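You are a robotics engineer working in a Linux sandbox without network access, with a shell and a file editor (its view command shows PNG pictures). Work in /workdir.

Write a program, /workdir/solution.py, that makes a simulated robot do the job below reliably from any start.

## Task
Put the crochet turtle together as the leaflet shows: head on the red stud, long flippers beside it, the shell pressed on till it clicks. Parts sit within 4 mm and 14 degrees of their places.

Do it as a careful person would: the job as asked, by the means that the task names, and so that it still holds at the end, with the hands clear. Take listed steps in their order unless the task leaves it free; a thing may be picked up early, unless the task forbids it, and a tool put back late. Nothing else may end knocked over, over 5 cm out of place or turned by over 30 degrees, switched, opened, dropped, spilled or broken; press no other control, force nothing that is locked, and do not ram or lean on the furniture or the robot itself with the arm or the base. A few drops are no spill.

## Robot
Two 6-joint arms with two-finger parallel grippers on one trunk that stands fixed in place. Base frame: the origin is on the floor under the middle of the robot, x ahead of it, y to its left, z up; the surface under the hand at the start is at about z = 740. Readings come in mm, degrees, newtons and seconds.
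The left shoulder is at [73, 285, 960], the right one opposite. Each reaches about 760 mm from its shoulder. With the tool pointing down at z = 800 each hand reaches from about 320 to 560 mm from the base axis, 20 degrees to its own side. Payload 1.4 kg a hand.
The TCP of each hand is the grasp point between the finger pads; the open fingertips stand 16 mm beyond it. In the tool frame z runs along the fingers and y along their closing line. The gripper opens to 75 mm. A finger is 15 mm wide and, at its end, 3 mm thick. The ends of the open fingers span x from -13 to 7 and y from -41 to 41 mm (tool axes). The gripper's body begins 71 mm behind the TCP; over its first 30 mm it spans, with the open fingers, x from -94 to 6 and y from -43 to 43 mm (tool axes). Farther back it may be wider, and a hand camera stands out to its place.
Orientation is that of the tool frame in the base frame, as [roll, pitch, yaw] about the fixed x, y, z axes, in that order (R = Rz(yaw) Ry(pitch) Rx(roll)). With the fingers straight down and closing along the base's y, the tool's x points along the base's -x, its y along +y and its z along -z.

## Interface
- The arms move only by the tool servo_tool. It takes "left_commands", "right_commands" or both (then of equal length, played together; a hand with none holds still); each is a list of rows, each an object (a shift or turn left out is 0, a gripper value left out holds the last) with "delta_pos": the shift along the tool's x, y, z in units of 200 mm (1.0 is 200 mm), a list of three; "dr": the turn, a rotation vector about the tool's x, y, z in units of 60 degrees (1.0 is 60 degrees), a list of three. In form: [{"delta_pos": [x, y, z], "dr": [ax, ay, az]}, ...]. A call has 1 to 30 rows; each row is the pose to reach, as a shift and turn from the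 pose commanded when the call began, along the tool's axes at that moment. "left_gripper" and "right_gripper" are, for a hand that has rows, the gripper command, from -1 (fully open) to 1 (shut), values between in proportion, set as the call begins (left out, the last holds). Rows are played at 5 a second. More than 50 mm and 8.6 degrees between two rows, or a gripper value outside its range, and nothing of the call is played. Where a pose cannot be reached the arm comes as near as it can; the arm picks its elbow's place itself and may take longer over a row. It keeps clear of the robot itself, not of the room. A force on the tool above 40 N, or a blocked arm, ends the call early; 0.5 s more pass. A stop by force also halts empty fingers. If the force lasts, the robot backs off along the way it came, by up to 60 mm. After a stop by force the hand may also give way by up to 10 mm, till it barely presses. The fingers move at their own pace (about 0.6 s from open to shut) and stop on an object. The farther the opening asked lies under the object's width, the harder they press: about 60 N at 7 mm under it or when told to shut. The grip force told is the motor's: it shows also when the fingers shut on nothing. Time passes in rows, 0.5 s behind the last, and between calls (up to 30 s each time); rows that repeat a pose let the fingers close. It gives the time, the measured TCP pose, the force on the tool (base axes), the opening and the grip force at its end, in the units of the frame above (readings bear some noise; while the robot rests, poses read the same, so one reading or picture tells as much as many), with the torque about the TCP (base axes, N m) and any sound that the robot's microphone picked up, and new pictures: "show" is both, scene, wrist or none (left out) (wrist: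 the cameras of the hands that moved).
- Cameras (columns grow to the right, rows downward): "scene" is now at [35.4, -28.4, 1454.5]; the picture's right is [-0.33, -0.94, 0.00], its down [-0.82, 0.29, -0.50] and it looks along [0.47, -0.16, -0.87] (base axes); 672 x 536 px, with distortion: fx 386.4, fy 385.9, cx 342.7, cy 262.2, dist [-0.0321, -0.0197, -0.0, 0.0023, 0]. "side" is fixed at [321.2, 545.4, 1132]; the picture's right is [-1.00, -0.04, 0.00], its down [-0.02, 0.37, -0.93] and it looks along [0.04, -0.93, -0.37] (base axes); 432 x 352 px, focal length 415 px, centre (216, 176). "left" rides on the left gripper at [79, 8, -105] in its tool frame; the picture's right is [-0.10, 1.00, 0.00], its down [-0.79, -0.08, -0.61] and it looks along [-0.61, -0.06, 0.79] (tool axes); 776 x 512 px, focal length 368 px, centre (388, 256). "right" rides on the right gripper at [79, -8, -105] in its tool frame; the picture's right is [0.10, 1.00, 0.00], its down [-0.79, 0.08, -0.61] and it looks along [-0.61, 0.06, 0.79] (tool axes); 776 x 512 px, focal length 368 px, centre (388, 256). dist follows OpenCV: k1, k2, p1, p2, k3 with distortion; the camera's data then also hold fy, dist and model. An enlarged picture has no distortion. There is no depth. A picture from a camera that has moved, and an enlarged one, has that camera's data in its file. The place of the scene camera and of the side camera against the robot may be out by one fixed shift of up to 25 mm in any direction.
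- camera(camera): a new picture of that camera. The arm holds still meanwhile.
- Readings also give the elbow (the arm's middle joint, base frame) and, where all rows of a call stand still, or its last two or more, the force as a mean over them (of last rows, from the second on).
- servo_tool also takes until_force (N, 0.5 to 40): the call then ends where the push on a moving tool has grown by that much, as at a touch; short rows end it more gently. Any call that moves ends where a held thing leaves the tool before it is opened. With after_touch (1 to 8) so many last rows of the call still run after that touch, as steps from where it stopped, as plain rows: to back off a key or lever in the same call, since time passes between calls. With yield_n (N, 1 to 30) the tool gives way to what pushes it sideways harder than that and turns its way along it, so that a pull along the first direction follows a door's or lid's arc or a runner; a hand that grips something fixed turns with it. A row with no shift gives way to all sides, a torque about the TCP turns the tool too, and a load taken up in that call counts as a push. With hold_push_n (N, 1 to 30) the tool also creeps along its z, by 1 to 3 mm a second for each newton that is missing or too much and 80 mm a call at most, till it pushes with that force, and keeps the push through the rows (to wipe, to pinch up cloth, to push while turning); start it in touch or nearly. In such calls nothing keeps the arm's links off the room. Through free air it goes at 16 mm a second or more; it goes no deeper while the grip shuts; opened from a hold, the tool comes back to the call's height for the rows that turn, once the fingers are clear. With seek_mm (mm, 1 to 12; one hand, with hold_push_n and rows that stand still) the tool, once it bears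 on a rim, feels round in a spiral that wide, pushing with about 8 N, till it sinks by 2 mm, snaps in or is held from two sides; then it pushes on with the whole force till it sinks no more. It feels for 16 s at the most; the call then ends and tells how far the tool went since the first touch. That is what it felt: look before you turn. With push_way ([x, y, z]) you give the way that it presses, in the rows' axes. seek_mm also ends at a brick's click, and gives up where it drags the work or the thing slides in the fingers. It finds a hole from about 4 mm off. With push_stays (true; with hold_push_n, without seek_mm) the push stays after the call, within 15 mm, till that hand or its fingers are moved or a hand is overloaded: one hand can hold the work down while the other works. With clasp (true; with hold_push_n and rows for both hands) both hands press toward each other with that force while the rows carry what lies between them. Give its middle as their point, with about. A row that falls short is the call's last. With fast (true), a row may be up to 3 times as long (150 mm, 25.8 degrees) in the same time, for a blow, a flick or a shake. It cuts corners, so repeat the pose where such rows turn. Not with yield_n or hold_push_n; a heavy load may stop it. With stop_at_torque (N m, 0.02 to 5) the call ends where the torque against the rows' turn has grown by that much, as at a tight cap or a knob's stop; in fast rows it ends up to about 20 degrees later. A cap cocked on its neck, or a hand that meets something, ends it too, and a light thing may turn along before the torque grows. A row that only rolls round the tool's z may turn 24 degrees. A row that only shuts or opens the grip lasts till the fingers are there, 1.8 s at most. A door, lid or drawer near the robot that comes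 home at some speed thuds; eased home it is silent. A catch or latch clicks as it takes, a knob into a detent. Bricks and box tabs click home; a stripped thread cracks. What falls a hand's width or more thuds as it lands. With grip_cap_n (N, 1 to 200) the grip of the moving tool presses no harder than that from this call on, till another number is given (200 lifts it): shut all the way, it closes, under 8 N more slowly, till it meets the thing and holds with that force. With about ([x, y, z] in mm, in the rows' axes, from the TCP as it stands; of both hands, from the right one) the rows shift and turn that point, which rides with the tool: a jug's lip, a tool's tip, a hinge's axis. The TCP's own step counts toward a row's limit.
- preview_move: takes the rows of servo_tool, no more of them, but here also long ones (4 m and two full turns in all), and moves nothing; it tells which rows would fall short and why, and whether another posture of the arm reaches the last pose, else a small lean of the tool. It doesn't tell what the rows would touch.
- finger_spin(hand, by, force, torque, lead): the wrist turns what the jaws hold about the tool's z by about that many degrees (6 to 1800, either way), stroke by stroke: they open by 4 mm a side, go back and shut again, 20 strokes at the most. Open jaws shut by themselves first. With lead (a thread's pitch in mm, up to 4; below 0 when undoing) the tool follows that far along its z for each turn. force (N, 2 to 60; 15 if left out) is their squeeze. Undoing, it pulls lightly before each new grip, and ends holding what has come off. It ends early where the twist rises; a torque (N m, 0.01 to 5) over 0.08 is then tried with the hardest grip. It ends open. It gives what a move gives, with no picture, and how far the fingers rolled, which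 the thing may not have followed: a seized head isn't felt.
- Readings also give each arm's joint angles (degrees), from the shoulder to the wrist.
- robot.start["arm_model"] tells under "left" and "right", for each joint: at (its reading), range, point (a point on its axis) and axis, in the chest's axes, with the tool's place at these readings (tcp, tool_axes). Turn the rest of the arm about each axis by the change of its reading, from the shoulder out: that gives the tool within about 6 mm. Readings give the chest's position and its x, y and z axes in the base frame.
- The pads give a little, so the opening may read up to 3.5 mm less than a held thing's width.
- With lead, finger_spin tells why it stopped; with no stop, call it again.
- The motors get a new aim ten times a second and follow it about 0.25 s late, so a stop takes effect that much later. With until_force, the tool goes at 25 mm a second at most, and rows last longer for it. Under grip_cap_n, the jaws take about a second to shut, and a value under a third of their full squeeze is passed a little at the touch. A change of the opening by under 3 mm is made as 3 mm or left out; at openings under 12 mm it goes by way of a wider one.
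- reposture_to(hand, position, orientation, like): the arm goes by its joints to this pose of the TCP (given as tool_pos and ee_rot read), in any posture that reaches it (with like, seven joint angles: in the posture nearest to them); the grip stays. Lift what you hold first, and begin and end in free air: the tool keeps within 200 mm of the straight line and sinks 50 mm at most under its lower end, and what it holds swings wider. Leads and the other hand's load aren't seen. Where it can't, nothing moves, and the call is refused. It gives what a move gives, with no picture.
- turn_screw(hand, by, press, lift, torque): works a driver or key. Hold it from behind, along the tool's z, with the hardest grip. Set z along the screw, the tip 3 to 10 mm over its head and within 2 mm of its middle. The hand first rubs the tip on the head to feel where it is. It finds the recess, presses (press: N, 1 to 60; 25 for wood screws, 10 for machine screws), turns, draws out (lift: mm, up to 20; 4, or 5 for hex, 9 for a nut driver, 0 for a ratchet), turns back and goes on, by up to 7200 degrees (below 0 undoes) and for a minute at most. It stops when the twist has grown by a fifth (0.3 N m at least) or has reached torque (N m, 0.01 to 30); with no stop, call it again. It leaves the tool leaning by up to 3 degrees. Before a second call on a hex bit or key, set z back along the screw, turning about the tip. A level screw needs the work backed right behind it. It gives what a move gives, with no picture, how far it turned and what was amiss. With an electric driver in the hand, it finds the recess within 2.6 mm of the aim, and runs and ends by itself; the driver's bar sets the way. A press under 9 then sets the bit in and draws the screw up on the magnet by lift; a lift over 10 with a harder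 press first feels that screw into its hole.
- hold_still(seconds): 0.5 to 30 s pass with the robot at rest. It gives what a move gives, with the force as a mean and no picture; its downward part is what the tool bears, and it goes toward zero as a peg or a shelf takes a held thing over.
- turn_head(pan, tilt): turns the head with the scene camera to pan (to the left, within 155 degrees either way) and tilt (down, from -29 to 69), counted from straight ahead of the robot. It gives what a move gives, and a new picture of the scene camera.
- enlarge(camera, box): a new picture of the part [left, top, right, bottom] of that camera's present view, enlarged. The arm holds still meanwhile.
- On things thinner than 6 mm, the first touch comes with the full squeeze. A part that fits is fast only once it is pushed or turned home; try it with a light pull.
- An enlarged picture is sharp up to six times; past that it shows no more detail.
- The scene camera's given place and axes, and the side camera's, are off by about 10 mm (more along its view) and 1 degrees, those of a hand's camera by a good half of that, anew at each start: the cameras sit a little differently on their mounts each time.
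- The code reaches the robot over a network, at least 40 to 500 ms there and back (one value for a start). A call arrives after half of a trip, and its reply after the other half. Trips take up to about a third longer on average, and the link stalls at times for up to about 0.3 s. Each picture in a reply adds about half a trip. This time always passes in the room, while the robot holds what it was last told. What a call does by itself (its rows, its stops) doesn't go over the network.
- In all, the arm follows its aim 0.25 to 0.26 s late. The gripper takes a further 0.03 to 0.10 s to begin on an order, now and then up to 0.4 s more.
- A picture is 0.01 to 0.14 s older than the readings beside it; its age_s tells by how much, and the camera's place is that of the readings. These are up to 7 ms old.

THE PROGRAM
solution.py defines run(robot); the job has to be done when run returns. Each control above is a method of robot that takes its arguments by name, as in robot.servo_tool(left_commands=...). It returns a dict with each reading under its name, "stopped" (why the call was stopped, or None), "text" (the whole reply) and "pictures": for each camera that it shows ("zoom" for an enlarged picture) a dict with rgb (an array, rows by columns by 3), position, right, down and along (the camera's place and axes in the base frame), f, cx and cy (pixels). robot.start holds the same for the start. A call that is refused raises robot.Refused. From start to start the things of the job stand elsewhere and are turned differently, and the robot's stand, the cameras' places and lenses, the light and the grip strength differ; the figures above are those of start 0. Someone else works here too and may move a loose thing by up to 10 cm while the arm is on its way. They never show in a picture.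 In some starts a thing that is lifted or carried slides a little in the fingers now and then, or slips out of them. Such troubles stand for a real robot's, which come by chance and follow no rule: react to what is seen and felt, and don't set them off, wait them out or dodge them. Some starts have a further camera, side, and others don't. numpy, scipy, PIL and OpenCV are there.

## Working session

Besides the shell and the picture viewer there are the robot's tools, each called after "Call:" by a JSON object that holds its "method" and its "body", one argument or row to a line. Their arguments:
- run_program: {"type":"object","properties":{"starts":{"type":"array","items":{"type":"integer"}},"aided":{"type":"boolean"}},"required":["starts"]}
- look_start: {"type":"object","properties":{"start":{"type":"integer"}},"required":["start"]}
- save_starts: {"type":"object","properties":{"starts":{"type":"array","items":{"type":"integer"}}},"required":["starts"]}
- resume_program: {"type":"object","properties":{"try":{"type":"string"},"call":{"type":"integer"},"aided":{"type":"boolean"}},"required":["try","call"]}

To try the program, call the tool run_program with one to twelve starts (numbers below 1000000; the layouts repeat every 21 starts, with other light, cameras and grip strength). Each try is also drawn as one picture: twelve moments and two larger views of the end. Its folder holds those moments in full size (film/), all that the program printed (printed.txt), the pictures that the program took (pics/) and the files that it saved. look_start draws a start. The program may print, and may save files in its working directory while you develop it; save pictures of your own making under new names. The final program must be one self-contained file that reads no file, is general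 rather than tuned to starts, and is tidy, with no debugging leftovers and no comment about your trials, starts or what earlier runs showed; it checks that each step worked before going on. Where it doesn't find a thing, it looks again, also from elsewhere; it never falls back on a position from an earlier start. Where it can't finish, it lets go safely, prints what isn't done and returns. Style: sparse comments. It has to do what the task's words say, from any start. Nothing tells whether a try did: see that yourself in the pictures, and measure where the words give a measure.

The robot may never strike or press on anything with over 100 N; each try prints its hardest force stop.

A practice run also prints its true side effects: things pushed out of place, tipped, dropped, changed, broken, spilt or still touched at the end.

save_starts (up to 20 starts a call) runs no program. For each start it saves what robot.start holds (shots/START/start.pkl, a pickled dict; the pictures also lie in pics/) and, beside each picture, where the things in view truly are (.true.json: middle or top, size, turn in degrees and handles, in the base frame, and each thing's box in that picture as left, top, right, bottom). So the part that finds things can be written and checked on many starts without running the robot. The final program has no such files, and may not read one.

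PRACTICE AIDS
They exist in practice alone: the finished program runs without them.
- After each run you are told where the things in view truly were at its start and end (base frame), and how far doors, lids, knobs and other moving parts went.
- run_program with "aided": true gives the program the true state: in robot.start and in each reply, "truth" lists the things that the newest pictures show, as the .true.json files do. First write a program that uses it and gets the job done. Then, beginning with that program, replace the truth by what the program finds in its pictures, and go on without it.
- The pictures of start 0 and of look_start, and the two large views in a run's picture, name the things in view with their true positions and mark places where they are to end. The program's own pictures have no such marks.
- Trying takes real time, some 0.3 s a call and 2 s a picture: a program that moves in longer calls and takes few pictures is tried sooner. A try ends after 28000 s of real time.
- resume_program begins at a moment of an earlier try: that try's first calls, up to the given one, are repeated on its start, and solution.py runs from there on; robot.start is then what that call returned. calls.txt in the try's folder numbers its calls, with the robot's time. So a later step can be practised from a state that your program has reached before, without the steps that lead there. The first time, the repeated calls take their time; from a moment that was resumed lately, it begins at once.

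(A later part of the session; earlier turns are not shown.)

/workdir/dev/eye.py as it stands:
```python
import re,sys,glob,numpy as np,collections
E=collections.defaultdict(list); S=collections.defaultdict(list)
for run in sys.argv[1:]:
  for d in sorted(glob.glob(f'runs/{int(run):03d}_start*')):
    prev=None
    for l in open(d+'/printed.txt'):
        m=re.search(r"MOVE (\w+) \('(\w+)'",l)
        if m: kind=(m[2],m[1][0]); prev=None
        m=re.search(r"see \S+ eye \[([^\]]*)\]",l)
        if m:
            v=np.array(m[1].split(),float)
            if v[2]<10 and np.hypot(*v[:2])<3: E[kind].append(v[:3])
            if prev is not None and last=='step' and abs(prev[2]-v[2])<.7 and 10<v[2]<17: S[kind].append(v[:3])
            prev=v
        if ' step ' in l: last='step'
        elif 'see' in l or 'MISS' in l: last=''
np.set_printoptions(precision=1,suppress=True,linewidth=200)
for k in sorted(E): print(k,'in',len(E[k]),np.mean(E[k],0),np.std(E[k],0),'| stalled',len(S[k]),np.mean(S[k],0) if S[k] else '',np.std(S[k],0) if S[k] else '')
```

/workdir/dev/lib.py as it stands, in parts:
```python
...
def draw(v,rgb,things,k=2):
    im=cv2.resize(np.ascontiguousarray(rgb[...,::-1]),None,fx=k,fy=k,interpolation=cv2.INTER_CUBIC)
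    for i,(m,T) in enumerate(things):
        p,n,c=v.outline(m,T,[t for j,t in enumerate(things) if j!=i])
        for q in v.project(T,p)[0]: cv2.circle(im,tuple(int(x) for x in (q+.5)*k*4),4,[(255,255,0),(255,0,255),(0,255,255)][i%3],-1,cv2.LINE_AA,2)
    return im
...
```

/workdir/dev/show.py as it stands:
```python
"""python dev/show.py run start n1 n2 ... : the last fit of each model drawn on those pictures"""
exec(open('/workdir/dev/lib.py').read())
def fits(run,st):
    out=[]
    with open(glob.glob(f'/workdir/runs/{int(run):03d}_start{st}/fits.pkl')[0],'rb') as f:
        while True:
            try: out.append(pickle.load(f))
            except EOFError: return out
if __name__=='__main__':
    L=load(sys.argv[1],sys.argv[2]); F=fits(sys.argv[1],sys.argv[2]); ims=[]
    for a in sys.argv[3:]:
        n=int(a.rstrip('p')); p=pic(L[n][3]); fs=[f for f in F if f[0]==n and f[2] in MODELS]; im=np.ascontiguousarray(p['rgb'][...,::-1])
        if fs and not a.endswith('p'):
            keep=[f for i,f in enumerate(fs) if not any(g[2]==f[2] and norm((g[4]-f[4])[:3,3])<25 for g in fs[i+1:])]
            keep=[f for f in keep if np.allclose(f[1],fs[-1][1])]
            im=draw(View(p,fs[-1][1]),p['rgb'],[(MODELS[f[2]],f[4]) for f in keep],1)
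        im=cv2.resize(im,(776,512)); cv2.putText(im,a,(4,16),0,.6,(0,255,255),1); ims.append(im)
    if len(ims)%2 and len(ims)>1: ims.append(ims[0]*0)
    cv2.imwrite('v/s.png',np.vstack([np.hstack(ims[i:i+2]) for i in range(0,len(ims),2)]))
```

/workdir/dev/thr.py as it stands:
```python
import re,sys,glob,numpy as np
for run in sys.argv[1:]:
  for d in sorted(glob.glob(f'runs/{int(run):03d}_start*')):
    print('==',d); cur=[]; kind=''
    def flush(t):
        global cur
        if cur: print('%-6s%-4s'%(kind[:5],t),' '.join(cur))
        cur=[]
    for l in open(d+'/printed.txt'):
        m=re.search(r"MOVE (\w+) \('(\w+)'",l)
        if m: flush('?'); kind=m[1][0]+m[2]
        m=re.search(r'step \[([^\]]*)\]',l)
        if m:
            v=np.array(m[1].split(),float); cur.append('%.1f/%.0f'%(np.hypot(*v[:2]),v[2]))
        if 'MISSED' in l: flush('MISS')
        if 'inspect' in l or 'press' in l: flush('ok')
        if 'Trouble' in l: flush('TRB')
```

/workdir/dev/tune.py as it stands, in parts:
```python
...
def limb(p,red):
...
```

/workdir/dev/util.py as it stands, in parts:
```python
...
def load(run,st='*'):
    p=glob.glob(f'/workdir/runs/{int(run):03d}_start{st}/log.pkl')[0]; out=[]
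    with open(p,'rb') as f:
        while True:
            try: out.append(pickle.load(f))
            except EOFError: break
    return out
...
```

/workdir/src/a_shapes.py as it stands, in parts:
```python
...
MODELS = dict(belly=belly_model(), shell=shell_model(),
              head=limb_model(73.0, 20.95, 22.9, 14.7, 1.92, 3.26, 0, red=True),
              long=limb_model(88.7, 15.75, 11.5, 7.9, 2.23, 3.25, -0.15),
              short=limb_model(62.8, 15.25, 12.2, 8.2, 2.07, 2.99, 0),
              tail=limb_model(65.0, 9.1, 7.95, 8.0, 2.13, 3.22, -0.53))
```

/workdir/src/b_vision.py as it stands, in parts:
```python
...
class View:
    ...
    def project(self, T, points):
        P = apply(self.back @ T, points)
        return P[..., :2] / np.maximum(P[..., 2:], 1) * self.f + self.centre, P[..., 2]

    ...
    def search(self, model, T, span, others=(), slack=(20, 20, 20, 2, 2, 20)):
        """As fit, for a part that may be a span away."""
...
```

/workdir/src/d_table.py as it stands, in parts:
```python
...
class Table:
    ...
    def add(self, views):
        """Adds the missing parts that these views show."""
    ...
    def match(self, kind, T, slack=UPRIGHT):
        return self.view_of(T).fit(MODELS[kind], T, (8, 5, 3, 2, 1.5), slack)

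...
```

View /workdir/runs/017_start31/film.png

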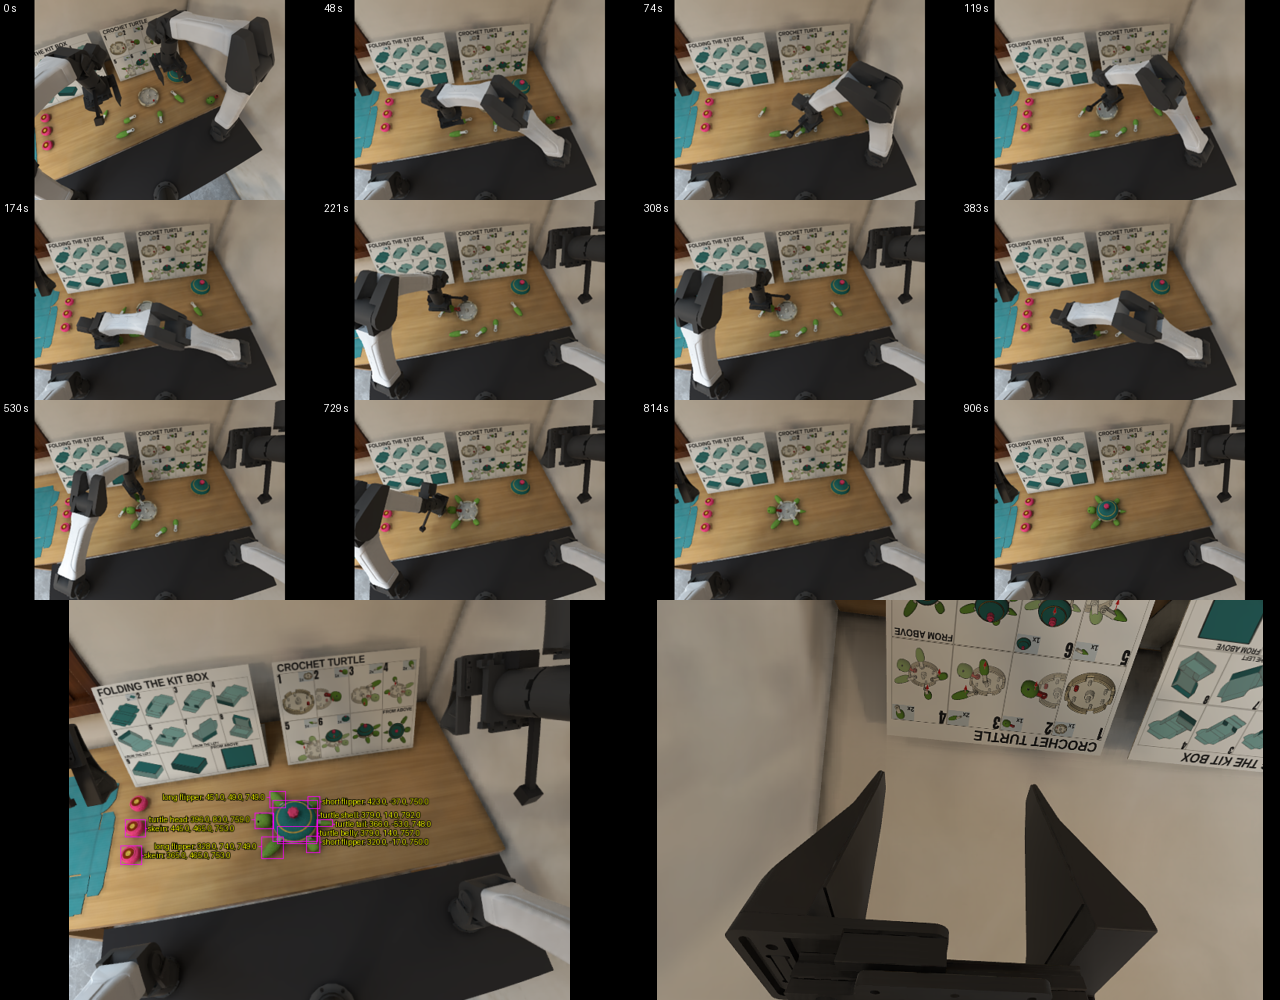

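```bash
cd /workdir; cat dev/q3.py; python dev/q3.py 17 31 400 413; sed -n 398,414p runs/017_start31/calls.txt | cut -c1-300
```

```text
__name__='x'
exec(open('/workdir/dev/show.py').read())
L=load(sys.argv[1],sys.argv[2])
for n,name,kw,o in L[int(sys.argv[3]):int(sys.argv[4])+1]:
    h='left' if 'left_commands' in kw else 'right'
    if name=='servo_tool': print(n,h,len(kw[h+'_commands']),o[h+'_tool_pos'],o[h+'_ee_rot'],o[h+'_ft_force'],o[h+'_joint angles'],o[h+'_elbow'],o[h+'_opening'],o['stopped'])
    else: print(n,name,kw)
400 enlarge {'camera': 'scene', 'box': [332, 145, 629, 381]}
401 enlarge {'camera': 'scene', 'box': [86, 182, 385, 420]}
402 left 16 [376.3, 169.3, 809.6] [-178.7, 10.8, 148.0] [-1.4, 0.6, -0.2] [22.2, 25.6, 0.0, 113.0, 30.9, 86.9, -9.7] [184.2, 249.0, 1198.1] 55.1 None
403 enlarge {'camera': 'left', 'box': [204, 0, 600, 261]}
404 left 5 [395.9, 159.0, 786.6] [-178.5, 11.0, 147.1] [-1.7, 0.7, 1.1] [22.4, 32.4, 0.0, 108.4, 28.6, 86.5, -10.4] [209.1, 237.9, 1183.0] 35.0 None
405 enlarge {'camera': 'left', 'box': [276, 71, 557, 257]}
406 left 3 [398.2, 159.6, 783.9] [-178.5, 11.1, 147.0] [-3.0, 0.8, 0.4] [22.2, 33.0, 0.0, 108.1, 28.2, 86.5, -10.6] [212.1, 237.8, 1181.1] 35.0 None
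407 left 6 [401.0, 157.0, 767.7] [-178.5, 10.8, 146.8] [-4.2, 2.3, 6.9] [22.5, 36.1, 0.0, 107.5, 26.1, 86.6, -10.5] [222.0, 233.0, 1172.8] 35.0 None
408 left 4 [404.4, 159.1, 759.2] [-179.1, 10.4, 146.9] [-3.8, 3.3, 6.0] [22.2, 37.8, 0.0, 106.7, 25.4, 87.2, -10.7] [228.0, 231.1, 1169.2] 34.6 None
409 left 3 [404.7, 159.0, 759.0] [-179.1, 10.1, 146.9] [-4.9, 3.7, 9.6] [22.2, 38.1, 0.0, 106.3, 25.8, 87.2, -10.7] [229.2, 230.9, 1168.1] 34.6 None
410 left 3 [407.7, 159.9, 754.0] [-179.7, 10.4, 147.1] [0.5, -0.2, 0.1] [22.2, 38.9, 0.0, 106.3, 24.6, 87.8, -10.5] [232.1, 230.0, 1164.9] 35.0 stopped in row 3 (left hand): the force on the tool passed its limit at 40 N (the readings are from after the stop); the commanded pose is now the measured one
411 left 3 [410.3, 161.1, 754.4] [179.5, 10.7, 147.1] [-0.1, 0.7, 0.3] [22.2, 38.9, 0.0, 106.3, 24.2, 88.5, -10.5] [232.1, 230.0, 1164.9] 44.9 None
412 left 7 [400.0, 165.4, 794.0] [179.7, 10.8, 147.2] [1.3, -0.5, -0.7] [22.1, 31.5, 0.0, 107.8, 30.0, 88.3, -10.5] [206.0, 240.8, 1185.1] 44.9 None
413 left 3 [397.2, 166.8, 805.5] [179.7, 10.9, 147.2] [0.8, -0.6, -1.2] [22.1, 29.6, 0.0, 107.9, 31.8, 88.3, -10.5] [199.1, 244.0, 1189.7] 44.9 None
398 671.1 s enlarge
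399 677.0 s servo_tool
400 677.5 s enlarge
401 678.3 s enlarge
402 686.2 s servo_tool
403 686.6 s enlarge
404 689.0 s servo_tool
405 689.5 s enlarge
406 691.3 s servo_tool
407 693.5 s servo_tool
408 695.3 s servo_tool
409 696.8 s servo_tool
410 698.4 s servo_tool
411 700.1 s servo_tool
412 702.5 s servo_tool
413 704.1 s servo_tool
414 708.3 s servo_tool
```

```bash
cd /workdir; cat dev/rec.py dev/dbg.py dev/show.py dev/lib.py | head -150; python dev/thr.py 17 | tail -60; python dev/eye.py 17
```

```text
import pickle as _pk
class Recorder:
    def __init__(s, robot):
        s._r = robot; s.start = robot.start; s.Refused = robot.Refused; s.n = 0
        s.f = open('log.pkl', 'wb'); s.put('start', {}, robot.start)
    def put(s, name, kw, o):
        d = dict(o); d['pictures'] = {}
        for c, p in (o.get('pictures') or {}).items():
            q = dict(p); q['jpg'] = cv2.imencode('.jpg', q.pop('rgb')[..., ::-1], [1, 97])[1]; d['pictures'][c] = q
        _pk.dump((s.n, name, kw, d), s.f); s.f.flush(); s.n += 1
    def __getattr__(s, name):
        def call(**kw):
            o = getattr(s._r, name)(**kw); s.put(name, kw, o); return o
        return call
_run = run
def run(robot):
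    _N[0] = Recorder(robot); _run(_N[0])

np.set_printoptions(suppress=True, linewidth=200, precision=1)
_N = [None]
def six(T): return np.r_[T[:3, 3], rotvec(T)]
def debug(*a): print('[%d]' % (_N[0].n - 1), *a, flush=True)
import pickle as _pk
_fit, _ff = View.fit, open('fits.pkl', 'wb')
def _name(m): return next((k for k, v in MODELS.items() if v is m), 'fingers' if len(m.corners) == 4 else 'marks')
def _logfit(self, model, T, *a, **k):
    r = _fit(self, model, T, *a, **k)
    _pk.dump((_N[0].n - 1, self.pose, _name(model), T, r[0], r[1]), _ff); _ff.flush()
    return r
View.fit = _logfit
"""python dev/show.py run start n1 n2 ... : the last fit of each model drawn on those pictures"""
exec(open('/workdir/dev/lib.py').read())
def fits(run,st):
    out=[]
    with open(glob.glob(f'/workdir/runs/{int(run):03d}_start{st}/fits.pkl')[0],'rb') as f:
        while True:
            try: out.append(pickle.load(f))
            except EOFError: return out
if __name__=='__main__':
    L=load(sys.argv[1],sys.argv[2]); F=fits(sys.argv[1],sys.argv[2]); ims=[]
    for a in sys.argv[3:]:
        n=int(a.rstrip('p')); p=pic(L[n][3]); fs=[f for f in F if f[0]==n and f[2] in MODELS]; im=np.ascontiguousarray(p['rgb'][...,::-1])
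        if fs and not a.endswith('p'):
            keep=[f for i,f in enumerate(fs) if not any(g[2]==f[2] and norm((g[4]-f[4])[:3,3])<25 for g in fs[i+1:])]
            keep=[f for f in keep if np.allclose(f[1],fs[-1][1])]
            im=draw(View(p,fs[-1][1]),p['rgb'],[(MODELS[f[2]],f[4]) for f in keep],1)
        im=cv2.resize(im,(776,512)); cv2.putText(im,a,(4,16),0,.6,(0,255,255),1); ims.append(im)
    if len(ims)%2 and len(ims)>1: ims.append(ims[0]*0)
    cv2.imwrite('v/s.png',np.vstack([np.hstack(ims[i:i+2]) for i in range(0,len(ims),2)]))
import sys; sys.path.insert(0,'/workdir/dev')
from util import *
import glob as _g
for _f in sorted(_g.glob('/workdir/src/[a-y]_*.py')): exec(compile(open(_f).read(),_f,'exec'))
np.set_printoptions(suppress=True,linewidth=200,precision=1)
def six(T): return np.r_[T[:3,3],rotvec(T)]
def tpose(t):
    k={'turtle belly':'belly','turtle head':'head','turtle tail':'tail','long flipper':'long','short flipper':'short','turtle shell':'shell'}.get(t['name'])
    if not k: return None
    d=dict(head=31.7,long=40.3,short=27.3,tail=28.4).get(k,0)
    return k,flat(*t['centre'][:2],t['yaw'])@shift(-d)
def draw(v,rgb,things,k=2):
    im=cv2.resize(np.ascontiguousarray(rgb[...,::-1]),None,fx=k,fy=k,interpolation=cv2.INTER_CUBIC)
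    for i,(m,T) in enumerate(things):
        p,n,c=v.outline(m,T,[t for j,t in enumerate(things) if j!=i])
        for q in v.project(T,p)[0]: cv2.circle(im,tuple(int(x) for x in (q+.5)*k*4),4,[(255,255,0),(255,0,255),(0,255,255)][i%3],-1,cv2.LINE_AA,2)
    return im
def debug(*a): pass
== runs/017_start22
rhead MISS 0.5/16 0.7/14 1.2/13 1.3/13 1.0/13 1.0/13 1.1/13
rhead MISS 0.6/17 1.7/15 1.2/13 1.1/13 1.0/13 0.9/13 0.9/13
rhead MISS 2.1/15 0.3/14 1.0/14 1.2/13 1.2/13 1.2/13 1.1/13 1.2/13 1.0/13
rhead MISS 0.9/17 1.2/14 2.2/13 2.2/13 2.2/13 2.1/13
rhead ok   0.8/20 1.8/18 2.1/16 2.4/16 0.8/13 0.1/12 0.7/10 0.4/8 0.4/5
rlong ok   0.6/18 0.6/16 1.4/15 1.7/11 0.6/12 0.4/10 0.3/7
rlong ok   1.6/18 1.2/15 1.0/14 1.5/13 0.5/13 0.5/10 0.6/8 0.8/7
rshor ok   1.2/16 1.2/15 1.2/14 0.9/14 1.0/12 0.4/11 0.4/11 0.2/7 0.4/4
lshor ok   0.6/18 0.6/16 0.5/13 0.5/10 0.7/8 0.4/5
rtail ok   1.7/18 2.3/14 1.0/14 1.3/14 0.7/13 1.0/12 0.6/11 0.6/7 0.5/5
rshel ok   0.6/42 0.9/40 0.6/36 0.5/33 0.7/31
== runs/017_start28
lhead MISS 2.2/20 1.2/18 0.8/16 0.6/16 0.7/16 0.7/16
lhead ok   0.6/16 0.6/16 0.5/16 0.4/17 1.2/15 1.3/7
rlong ok   0.9/17 0.2/17 1.4/15 0.4/13 0.6/12 0.2/10 0.1/8 0.2/4
llong ok   1.5/20 0.8/16 0.8/14 0.6/12 0.8/9 0.8/9 0.6/8 0.5/2
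lshor ok   0.6/18 1.3/16 1.4/14 0.9/14 0.6/11 0.2/9 0.1/5
rshor ok   0.9/19 1.0/15 0.9/12 1.1/10 0.6/8 0.6/4
ltail ok   1.5/19 0.4/16 1.3/14 1.6/12 1.1/12 1.2/12 0.8/11 0.6/9 0.4/7
rshel ok   0.8/40 0.1/36 0.3/33 0.5/31 0.4/28
== runs/017_start31
lhead MISS 0.9/16 0.7/16 0.5/16 0.4/16 0.5/16 0.4/16 0.5/15
lhead MISS 1.5/17 1.8/15 1.7/15 1.2/15 1.0/15 0.8/15 0.7/15 0.5/15 0.3/15
lhead MISS 1.4/18 1.2/18 1.5/16 0.9/15 1.5/14 1.6/14 1.5/14 1.6/15
lhead MISS 0.3/16 0.4/15 0.5/15 0.4/15 0.4/15 0.3/15
lhead ok   0.7/17 0.7/14 0.8/14 0.9/15 1.0/15 0.8/15 1.2/4
rlong ok   1.8/19 0.5/16 1.6/14 1.8/13 1.5/12 0.5/12 1.3/10 0.5/7
llong ok   0.7/18 0.4/16 1.5/11 1.2/11 1.2/9 0.5/7
lshor ok   0.4/17 0.5/14 0.8/11 0.6/8 0.8/6
rshor ok   0.8/17 0.8/12 1.3/10 0.5/8 0.6/5
ltail ok   0.3/17 0.8/15 0.4/12 0.8/9 0.7/6
rshel ok   1.5/39 1.5/39 0.6/39 1.2/38 0.3/36 1.3/34 0.6/33 0.5/29
== runs/017_start53
rhead ok   1.8/17 1.2/16 1.4/15 1.5/14 1.4/14 0.5/12 0.8/11 0.7/8 0.4/5
rlong ok   0.1/17 0.3/16 0.4/14 0.5/11 0.6/9 1.0/6
rlong ok   0.4/17 0.5/14 1.1/12 0.3/10 0.5/8 0.2/6
rshor ok   0.8/17 0.6/16 0.4/13 0.4/11 0.3/8 0.8/6
lshor ok   0.9/16 1.4/14 0.6/12 0.8/10 1.2/8 0.9/6
rtail ok   0.9/17 0.7/14 0.5/11 0.3/9 0.5/5
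rshel ok   1.0/41 0.9/39 0.9/35 0.6/33 0.1/30
== runs/017_start55
rhead ok   0.3/19 0.6/15 0.9/13 0.8/12 0.1/8 0.7/5
llong ok   1.0/18 0.7/15 0.7/12 0.8/10 0.8/7 0.7/5
rlong ok   1.1/19 1.7/17 2.8/12 1.7/15 0.3/12 1.0/12 0.7/10 0.4/7
rshor ok   0.9/16 0.2/15 0.3/12 0.6/10 0.6/7
lshor ok   0.7/17 0.8/13 0.4/12 0.7/9 0.4/7
rtail ok   0.7/19 1.8/17 1.7/13 0.8/14 0.4/12 0.3/11 0.3/11 0.3/4
rshel MISS 0.9/42 1.5/41 1.1/39 1.0/39 0.5/38 2.1/35 2.1/35 2.1/35
rshel ok   1.0/40 1.0/38 0.3/37 0.8/34 0.5/31 0.5/28
== runs/017_start56
rhead ok   1.9/16 1.7/15 1.2/12 1.1/12 1.0/12 1.0/12 0.3/10 0.3/8 0.6/6
rlong ok   0.4/18 0.9/13 1.2/12 0.9/11 0.8/10 0.8/6
rlong ok   0.8/16 1.0/14 0.9/13 0.7/11 0.7/9 0.1/6
rshor ok   0.8/16 0.5/14 0.7/11 0.4/7 0.6/6
lshor ok   1.3/17 1.3/17 1.1/18 0.7/17 1.4/14 0.5/12 0.4/11 0.3/8 0.4/6
rtail ok   0.6/17 0.9/14 0.8/11 0.6/8 0.4/6
rshel ok   0.8/41 0.8/37 0.5/33 0.4/31 0.6/29
('head', 'l') in 2 [-1.1  0.4  5.2] [0.1 0.1 1.5] | stalled 28 [-0.1  0.3 15.3] [0.6 0.6 0.7]
('head', 'r') in 10 [-0.1  0.   7.3] [0.3 0.3 1.8] | stalled 24 [ 0.5  0.8 13.1] [0.6 0.8 0.8]
('long', 'l') in 8 [-0.4 -0.5  7.1] [0.2 0.3 2.4] | stalled 0  
('long', 'r') in 16 [-0.1 -0.   7.2] [0.4 0.4 1.6] | stalled 6 [ 0.4 -0.4 12.3] [0.4 0.5 1. ]
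('short', 'l') in 12 [-0.   0.2  7.2] [0.4 0.4 1.5] | stalled 1 [ 0.2 -0.8 14.2] [0. 0. 0.]
('short', 'r') in 13 [0.  0.  6.9] [0.4 0.4 1.8] | stalled 1 [-0.2  0.3 11.1] [0. 0. 0.]
('tail', 'l') in 4 [ 0.  -0.2  7.7] [0.4 0.4 1.1] | stalled 3 [ 1.1 -0.4 11.6] [0.1 0.1 0.3]
('tail', 'r') in 7 [-0.2  0.1  6.4] [0.1 0.3 1.8] | stalled 2 [-0.2 -0.6 12.4] [0.  0.8 1.8]
```

```bash
cd /workdir; python dev/show.py 17 31 112 112p 185 210; cat dev/sz.py; python dev/sz.py 17
```

```text
import re,sys,glob,numpy as np,collections
Z=collections.defaultdict(list); I=collections.defaultdict(list); Ld=collections.defaultdict(list)
for run in sys.argv[1:]:
  for d in sorted(glob.glob(f'runs/{int(run):03d}_start*')):
    kind=None; acc=None; n=0
    for l in open(d+'/printed.txt'):
        m=re.search(r"sight (\w+) (\w+) ([\d.]+) .* z ([-\d.]+) tilt",l)
        if m and float(m[3])>.5: Z[m[2]].append(float(m[4]))
        m=re.search(r"inspect \('(\w+)', [-\d]+\) \S+ \S+ \[([^\]]*)\]",l)
        if m: I[m[1]].append(np.array(m[2].split(),float))
        m=re.search(r"MOVE (\w+) \('(\w+)'",l)
        if m:
            if n: Ld[kind].append(acc)
            kind=m[2]; acc=np.zeros(6); n=0
        m=re.search(r"(load|SLID) \S+ \[([^\]]*)\]",l)
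        if m and n<3: acc=acc+np.array(m[2].split(),float); n+=1
np.set_printoptions(precision=1,suppress=True)
for k in Z: print(k,'sight z',np.round(np.mean(Z[k]),1),np.round(np.std(Z[k]),1),len(Z[k]))
for k in I: print(k,'inspect',np.mean(I[k],0),np.std(I[k],0))
for k in Ld: print(k,'load',np.mean(Ld[k],0),np.std(Ld[k],0))
belly sight z 1.0 2.2 24
short sight z 0.9 1.6 37
head sight z 2.3 1.4 18
long sight z -0.5 1.5 30
tail sight z -0.0 1.7 24
shell sight z -0.6 0.7 14
head inspect [-0.2 -0.   0.5  0.4  0.2 -0.4] [0.5 0.3 0.5 0.8 0.5 1.4]
long inspect [-0.1 -0.1 -0.4 -0.  -0.1 -0. ] [0.4 0.4 0.6 0.7 0.3 0.9]
short inspect [ 0.2  0.2 -0.9  0.  -0.6 -0.3] [0.3 0.3 0.6 0.8 0.7 1. ]
tail inspect [ 0.1 -0.3 -0.4  0.   0.3  0.1] [0.4 0.3 0.7 0.7 0.5 0.7]
belly load [ 0.2  0.   0.   0.   0.  -0.1] [0.4 0.2 0.2 0.1 0.1 0.1]
head load [-0.6  0.1  0.6  0.   0.4 -0.2] [1.1 0.7 1.2 1.1 0.7 0.5]
long load [-0.3  0.2  0.2  0.2  0.1 -0. ] [0.6 0.7 0.8 0.7 0.2 0.2]
short load [-0.3  0.1  0.5 -0.   0.3 -0.1] [1.1 0.5 0.7 0.5 0.6 0.5]
tail load [-0.6 -0.1  0.3  0.3  0.   0.1] [0.9 0.8 0.8 1.  0.5 0.5]
shell load [-1.9 -0.3  1.2 -0.2 -0.2  0. ] [0. 0. 0. 0. 0. 0.]
```

View /workdir/v/s.png

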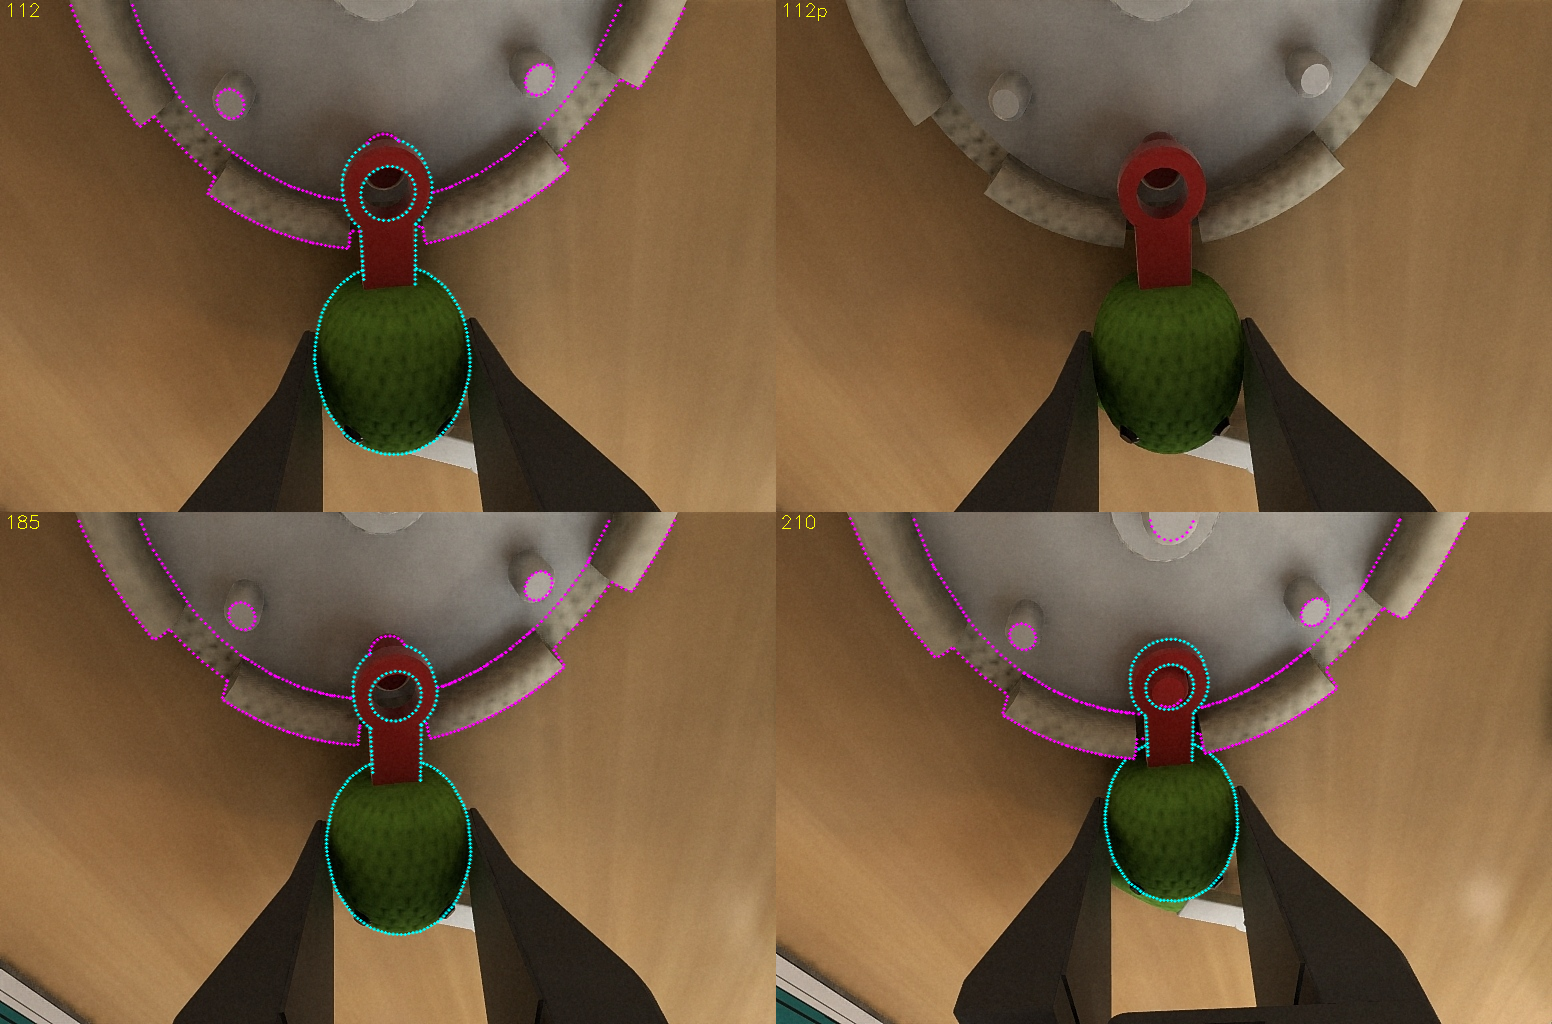

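```bash
cd /workdir; python dev/sz.py 15 16; python dev/eye.py 15 16; python - <<'E'
import json,glob,collections
S=collections.defaultdict(set)
for f in glob.glob('shots/*/*.true.json')+glob.glob('shots/*/pics/*.true.json'):
    d=json.load(open(f))
    for t in (d if isinstance(d,list) else d.get('things',[])):
        if 'size' in t: S[t['name']].add(tuple(t['size']))
for k,v in S.items(): print(k,len(v),sorted(v)[:6])
E
cat dev/util.py | head -40; cat dev/replay.py | head -40; cat dev/lin4.py
```

```text
belly sight z 0.8 2.2 53
short sight z 1.3 2.6 75
head sight z 2.1 1.8 36
long sight z 1.4 2.0 83
tail sight z 0.4 2.8 50
shell sight z 0.1 0.6 28
head inspect [-0.1  0.1 -0.  -0.4  0.   0.1] [0.6 0.5 0.6 0.9 0.6 1.8]
long inspect [-0.8 -0.3  1.2 -0.   0.7 -0. ] [0.6 0.5 1.2 0.9 0.7 1.4]
short inspect [-0.1  0.   0.7  0.4  0.  -0.5] [0.5 0.4 0.7 0.7 0.6 1.7]
tail inspect [-0.4  0.1  0.8  0.3  0.6 -0.7] [0.5 0.5 0.8 0.8 0.9 1.6]
short load [-0.8  0.   0.6  0.3  0.8  0. ] [1.  0.7 0.9 1.2 0.7 1. ]
belly load [-0.1 -0.1 -0.1  0.  -0.  -0.1] [0.6 0.5 0.2 0.1 0.1 0.2]
head load [-0.9 -0.   0.2  0.6  0.6 -0. ] [0.9 0.7 1.3 1.8 0.9 0.4]
long load [-0.3  0.1 -0.  -0.   0.3 -0. ] [0.9 0.7 0.7 1.8 0.5 0.4]
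tail load [-1.1 -0.1 -0.1  0.5  0.6  0. ] [1.  1.  1.3 1.5 2.4 0.9]
shell load [-0.3 -0.1 -0.5  0.1 -0.1 -0.5] [0.1 0.4 0.1 0.3 0.2 0.4]
('head', 'l') in 6 [-0.6  0.3  8.2] [0.7 0.6 1.3] | stalled 0  
('head', 'r') in 11 [-1.  -0.1  7.1] [0.6 0.4 1.2] | stalled 6 [-0.1  0.5 15.3] [0.8 0.8 1.1]
('long', 'l') in 18 [-0.7  0.3  7.8] [0.4 0.6 1.7] | stalled 3 [-0.8  0.7 13.9] [1.  1.  1.6]
('long', 'r') in 23 [-0.7 -0.3  7.6] [0.4 0.6 1.5] | stalled 8 [-0.7  0.2 11.6] [1.  0.3 1.3]
('short', 'l') in 15 [-1.4  0.1  7.6] [0.5 0.3 1.6] | stalled 11 [-1.6  0.1 15.1] [0.3 1.1 1.1]
('short', 'r') in 21 [-0.7 -0.1  8. ] [0.5 0.4 1. ] | stalled 6 [-0.6 -0.1 13.8] [0.9 0.6 1.8]
('tail', 'l') in 3 [-1.5 -0.1  6.7] [0.2 0.5 2.3] | stalled 10 [-0.6 -0.4 14.2] [0.9 0.7 1.6]
('tail', 'r') in 12 [-1.   0.2  7.5] [0.5 0.4 1.1] | stalled 5 [ 0.3 -0.4 13.7] [0.3 0.5 0.8]
turtle belly 1 [(120.0, 120.0, 35.0)]
turtle head 1 [(83.0, 42.0, 37.0)]
turtle tail 1 [(74.0, 21.0, 17.0)]
long flipper 1 [(98.0, 32.0, 19.0)]
short flipper 1 [(72.0, 30.0, 20.0)]
turtle shell 1 [(122.0, 119.0, 60.0)]
leaflet 1 [(420.0, 193.0, 265.0)]
skein 1 [(48.0, 47.0, 27.0)]
import pickle, cv2, numpy as np, glob
def load(run,st='*'):
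    p=glob.glob(f'/workdir/runs/{int(run):03d}_start{st}/log.pkl')[0]; out=[]
    with open(p,'rb') as f:
        while True:
            try: out.append(pickle.load(f))
            except EOFError: break
    return out
def pic(o,c=None):
    if c is None: c=list(o['pictures'])[0]
    p=dict(o['pictures'][c]); p['rgb']=cv2.imdecode(p.pop('jpg'),1)[...,::-1].copy(); return p
def sheet(ims,path,cols=4,w=388,labels=None):
    out=[]
    for i,im in enumerate(ims):
        h=int(w*512/776); a=cv2.resize(np.ascontiguousarray(im[...,::-1]),(w,h),interpolation=cv2.INTER_AREA)
        if labels: cv2.putText(a,str(labels[i]),(3,14),0,.5,(0,255,255),1)
        out.append(a)
    while len(out)%cols: out.append(np.zeros_like(out[0]))
    cv2.imwrite(path,np.vstack([np.hstack(out[i:i+cols]) for i in range(0,len(out),cols)]))
"""Replays a logged try through the present source, as long as the calls stay of the same kind."""
exec(open('/workdir/dev/lib.py').read())
class Done(BaseException): pass
class Replay:
    class Refused(Exception): pass
    def __init__(s,run,st='*',until=10**9):
        s.L=load(run,st); s.n=1; s.until=until; s.start=s.out(0)
    def out(s,n):
        o=dict(s.L[n][3]); o['pictures']={c:pic(o,c) for c in o['pictures']}; return o
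    def __getattr__(s,name):
        def call(**kw):
            if s.n>=len(s.L) or s.n>s.until or s.L[s.n][1]!=name: raise Done((s.n,name))
            s.n+=1; return s.out(s.n-1)
        return call
exec(open('/workdir/dev/lib.py').read())
np.set_printoptions(precision=2)
D=pickle.load(open('dev/limbs.pkl','rb'))
def views(kind):
    out=[]
    for k,ang,what,png,p,cam,T,B in D:
        if k==kind:
            v=View(dict(p,rgb=cv2.imdecode(png,1)),cam)
            B,sb=v.fit(MODELS['belly'],B,(1.5,.9),(20,20,20,2,2,20),[(MODELS[kind],T)]); out.append([v,ang,what,T,B,sb])
    return out
def ev(V,m):
    R={}
    for v,ang,what,T,B,sb in V:
        for _ in range(2): T,s=v.fit(m,T,(1.5,.8),(9,9,9,5,5,5),[(MODELS['belly'],B)])
        R.setdefault(what,[]).append(np.r_[six(inv(B@seat_pose(ang)@shift(z=14))@T@shift(z=14))[[0,1,2,4]],s,sb])
    return '  '.join('%s %s %s'%(k,np.mean(R[k],0),np.std(R[k],0)[:4]) for k in R)
if __name__=='__main__':
    for kind in('head','long','short','tail'): print(kind,ev(views(kind),MODELS[kind]),flush=True)
```

```bash
cd /workdir; cat > dev/z1.py <<'E'
__name__='x'
exec(open('/workdir/dev/show.py').read())
ims=[]
for spec in sys.argv[1:]:
    run,st,n=spec.split(':'); n=int(n)
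    L=load(run,st); F=[f for f in fits(run,st) if f[0]==n and f[2] in MODELS]
    p=pic(L[n][3]); limb=[f for f in F if f[2] not in('belly',)][-1]; B=[f for f in F if f[2]=='belly'][-1]
    v=View(p,limb[1]); q,d=v.project(limb[4],np.array([6,0,16.])); r=int(20*v.f/d); k=4
    rgb=np.clip(p['rgb'].astype(float)*1.6,0,255).astype(np.uint8)
    im=draw(v,rgb,[(MODELS[limb[2]],limb[4]),(MODELS['belly'],B[4])],k)
    pl=cv2.resize(np.ascontiguousarray(rgb[...,::-1]),None,fx=k,fy=k,interpolation=cv2.INTER_CUBIC)
    c=lambda a: cv2.resize(a[int(q[1]-r)*k:int(q[1]+r)*k,int(q[0]-r)*k:int(q[0]+r)*k],(450,450),interpolation=cv2.INTER_AREA)
    ims.append(np.vstack([c(im),c(pl)]))
cv2.imwrite('v/s.png',np.hstack(ims))
E
grep -n -B12 MISSED runs/017_start22/printed.txt | grep ' see' | head -20 | cut -c1-100; python dev/z1.py 17:31:112 17:31:210 17:22:76 17:28:89
```

```text
53-[72]   see 0.81 eye [ 0.7  1.2 12.8  1.5 -0.4 -0.1] belly [-0.1 -0.  -0.   0.1 -0.1  0. ]
56-[74]   see 0.83 eye [ 0.3  1.1 13.2  2.7 -0.2  0. ] belly [ 0.2 -0.  -0.1 -0.   0.1 -0.1]
59-[76]   see 0.81 eye [ 0.5  1.  13.   3.1 -0.2  0. ] belly [-0.1 -0.3  0.1 -0.   0.1  0.1]
62-[78]   see 0.82 eye [ 0.5  1.  13.   3.  -0.1 -0. ] belly [ 0.   0.  -0.1 -0.  -0.  -0. ]
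79-[96]   see 0.82 eye [ 0.7  1.  12.9  0.7 -0.6  0.1] belly [ 0.2 -0.   0.1 -0.   0.1 -0.1]
82-[98]   see 0.82 eye [ 0.5  0.9 13.1  1.  -0.7  0.2] belly [ 0.  -0.2 -0.2 -0.  -0.1 -0.1]
85-[100]   see 0.81 eye [ 0.4  0.8 13.   1.3 -0.6  0.1] belly [ 0.1 -0.  -0.  -0.1  0.  -0. ]
88-[102]   see 0.82 eye [ 0.5  0.8 13.   1.3 -0.4 -0. ] belly [-0.1  0.  -0.2 -0.  -0.   0. ]
109-[121]   see 0.83 eye [ 0.8  0.9 12.9  0.9 -0.6  0.1] belly [-0.3 -0.1  0.  -0.1  0.   0.1]
112-[123]   see 0.81 eye [ 0.8  0.9 12.9  1.  -0.4  0. ] belly [-0.5  0.2  0.2  0.  -0.1 -0. ]
115-[125]   see 0.80 eye [ 0.9  0.8 12.7  1.  -0.6  0. ] belly [-0.3 -0.1 -0.2  0.   0.   0. ]
118-[127]   see 0.79 eye [ 0.8  0.8 12.8  1.4 -0.7 -0. ] belly [ 0.2 -0.3  0.  -0.   0.   0. ]
130-[140]   see 0.81 eye [ 0.8  2.1 12.8  0.7 -0.2  0. ] belly [ 0.3 -0.1 -0.5  0.2 -0.1  0.1]
133-[142]   see 0.79 eye [ 0.9  2.1 12.7  0.7 -0.2  0.1] belly [-0.1  0.1  0.2 -0.   0.   0. ]
136-[144]   see 0.80 eye [ 0.8  2.1 12.7  0.9 -0.2  0.1] belly [-0.1  0.1 -0.1 -0.  -0.   0. ]
139-[146]   see 0.82 eye [ 0.7  2.  12.9  1.8 -0.2  0.3] belly [-0.2 -0.2  0.  -0.1  0.  -0. ]
```

View /workdir/v/s.png

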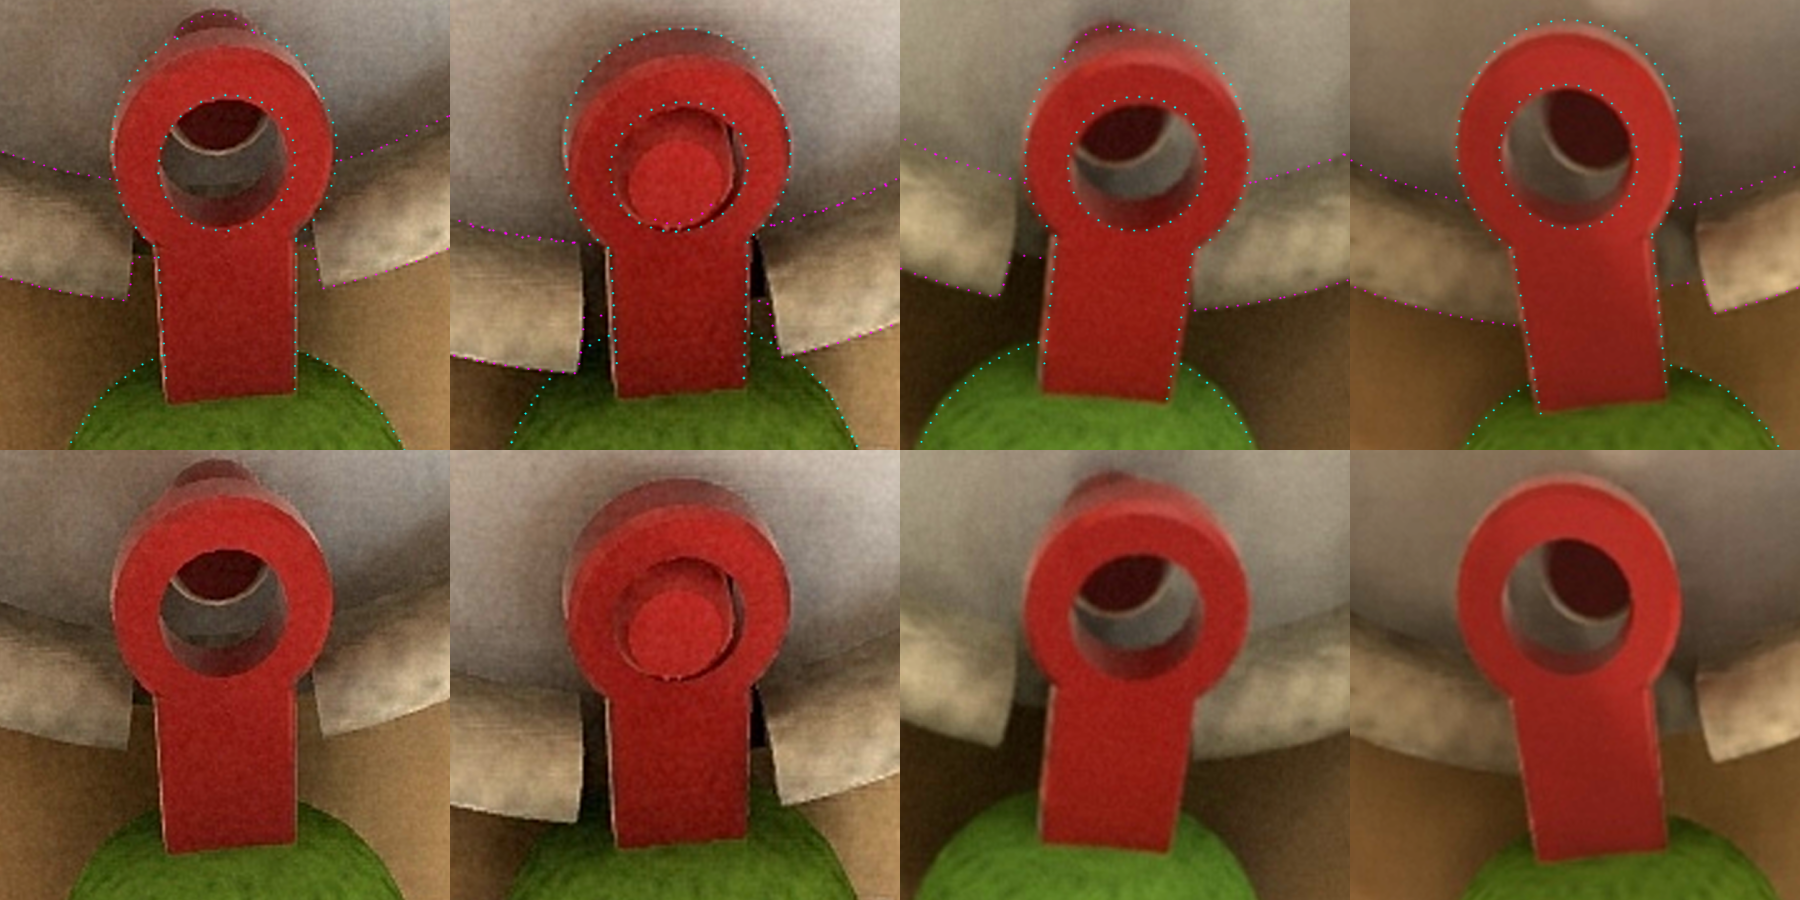

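```bash
cd /workdir; cat dev/eye.py; cat > dev/hd1.py <<'E'
__name__='x'
exec(open('/workdir/dev/show.py').read())
import re
D=[]
for run in (15,16,17):
  for d in sorted(glob.glob(f'/workdir/runs/{run:03d}_start*')):
    st=d.split('start')[1]; L=load(run,st); F=fits(run,st); lines=open(d+'/printed.txt').read().split('\n')
    mounts={}
    for h in('left','right'):
        fs=[f for f in F if f[2]=='fingers' and L[f[0]][2].get('camera')==h]
        f=max(fs,key=lambda f:f[5]); mounts[h]=inv(f[4])@f[1]
    seat=None; seq=[]
    for l in lines:
        m=re.search(r"MOVE (\w+) .*\('(\w+)', ([-\d]+)\)$",l)
        if 'MOVE' in l: seat=(m[2],int(m[3])) if m else None; hand=l.split()[2]; seq=[]
        m=re.match(r"\[(\d+)\]\s+see \S+ eye \[([^\]]*)\]",l)
        if m and seat: seq.append((int(m[1]),np.array(m[2].split(),float)))
        if seat and ('MISSED' in l or ' inspect' in l) and seq:
            what='stall' if 'MISSED' in l else 'in'
            pick=seq[-2:-1] if what=='stall' else [s for s in seq if s[1][2]<8.3][-2:]
            for n,e in pick:
                fs=[f for f in F if f[0]==n]
                T=[f for f in fs if f[2]==seat[0]][-1]; B=[f for f in fs if f[2]=='belly'][-1]
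                op=L[n-1][3].get(hand+'_opening')
                D.append(dict(seat=seat,what=what,tag=(run,st,n,hand),p=L[n][3]['pictures']['zoom'],cam=T[1],T=T[4],B=B[4],tool=T[1]@inv(mounts[hand]),op=op,e=e))
            seq=[]
pickle.dump(D,open('dev/inhand.pkl','wb'))
print(Counter((d['seat'][0],d['what']) for d in D))
E
export OMP_NUM_THREADS=1 OPENBLAS_NUM_THREADS=1; python dev/hd1.py
```

```text
import re,sys,glob,numpy as np,collections
E=collections.defaultdict(list); S=collections.defaultdict(list)
for run in sys.argv[1:]:
  for d in sorted(glob.glob(f'runs/{int(run):03d}_start*')):
    prev=None
    for l in open(d+'/printed.txt'):
        m=re.search(r"MOVE (\w+) \('(\w+)'",l)
        if m: kind=(m[2],m[1][0]); prev=None
        m=re.search(r"see \S+ eye \[([^\]]*)\]",l)
        if m:
            v=np.array(m[1].split(),float)
            if v[2]<10 and np.hypot(*v[:2])<3: E[kind].append(v[:3])
            if prev is not None and last=='step' and abs(prev[2]-v[2])<.7 and 10<v[2]<17: S[kind].append(v[:3])
            prev=v
        if ' step ' in l: last='step'
        elif 'see' in l or 'MISS' in l: last=''
np.set_printoptions(precision=1,suppress=True,linewidth=200)
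for k in sorted(E): print(k,'in',len(E[k]),np.mean(E[k],0),np.std(E[k],0),'| stalled',len(S[k]),np.mean(S[k],0) if S[k] else '',np.std(S[k],0) if S[k] else '')
Counter({('short', 'in'): 43, ('long', 'in'): 38, ('head', 'in'): 20, ('tail', 'in'): 18, ('head', 'stall'): 12, ('long', 'stall'): 2, ('short', 'stall'): 2, ('tail', 'stall'): 1})
```

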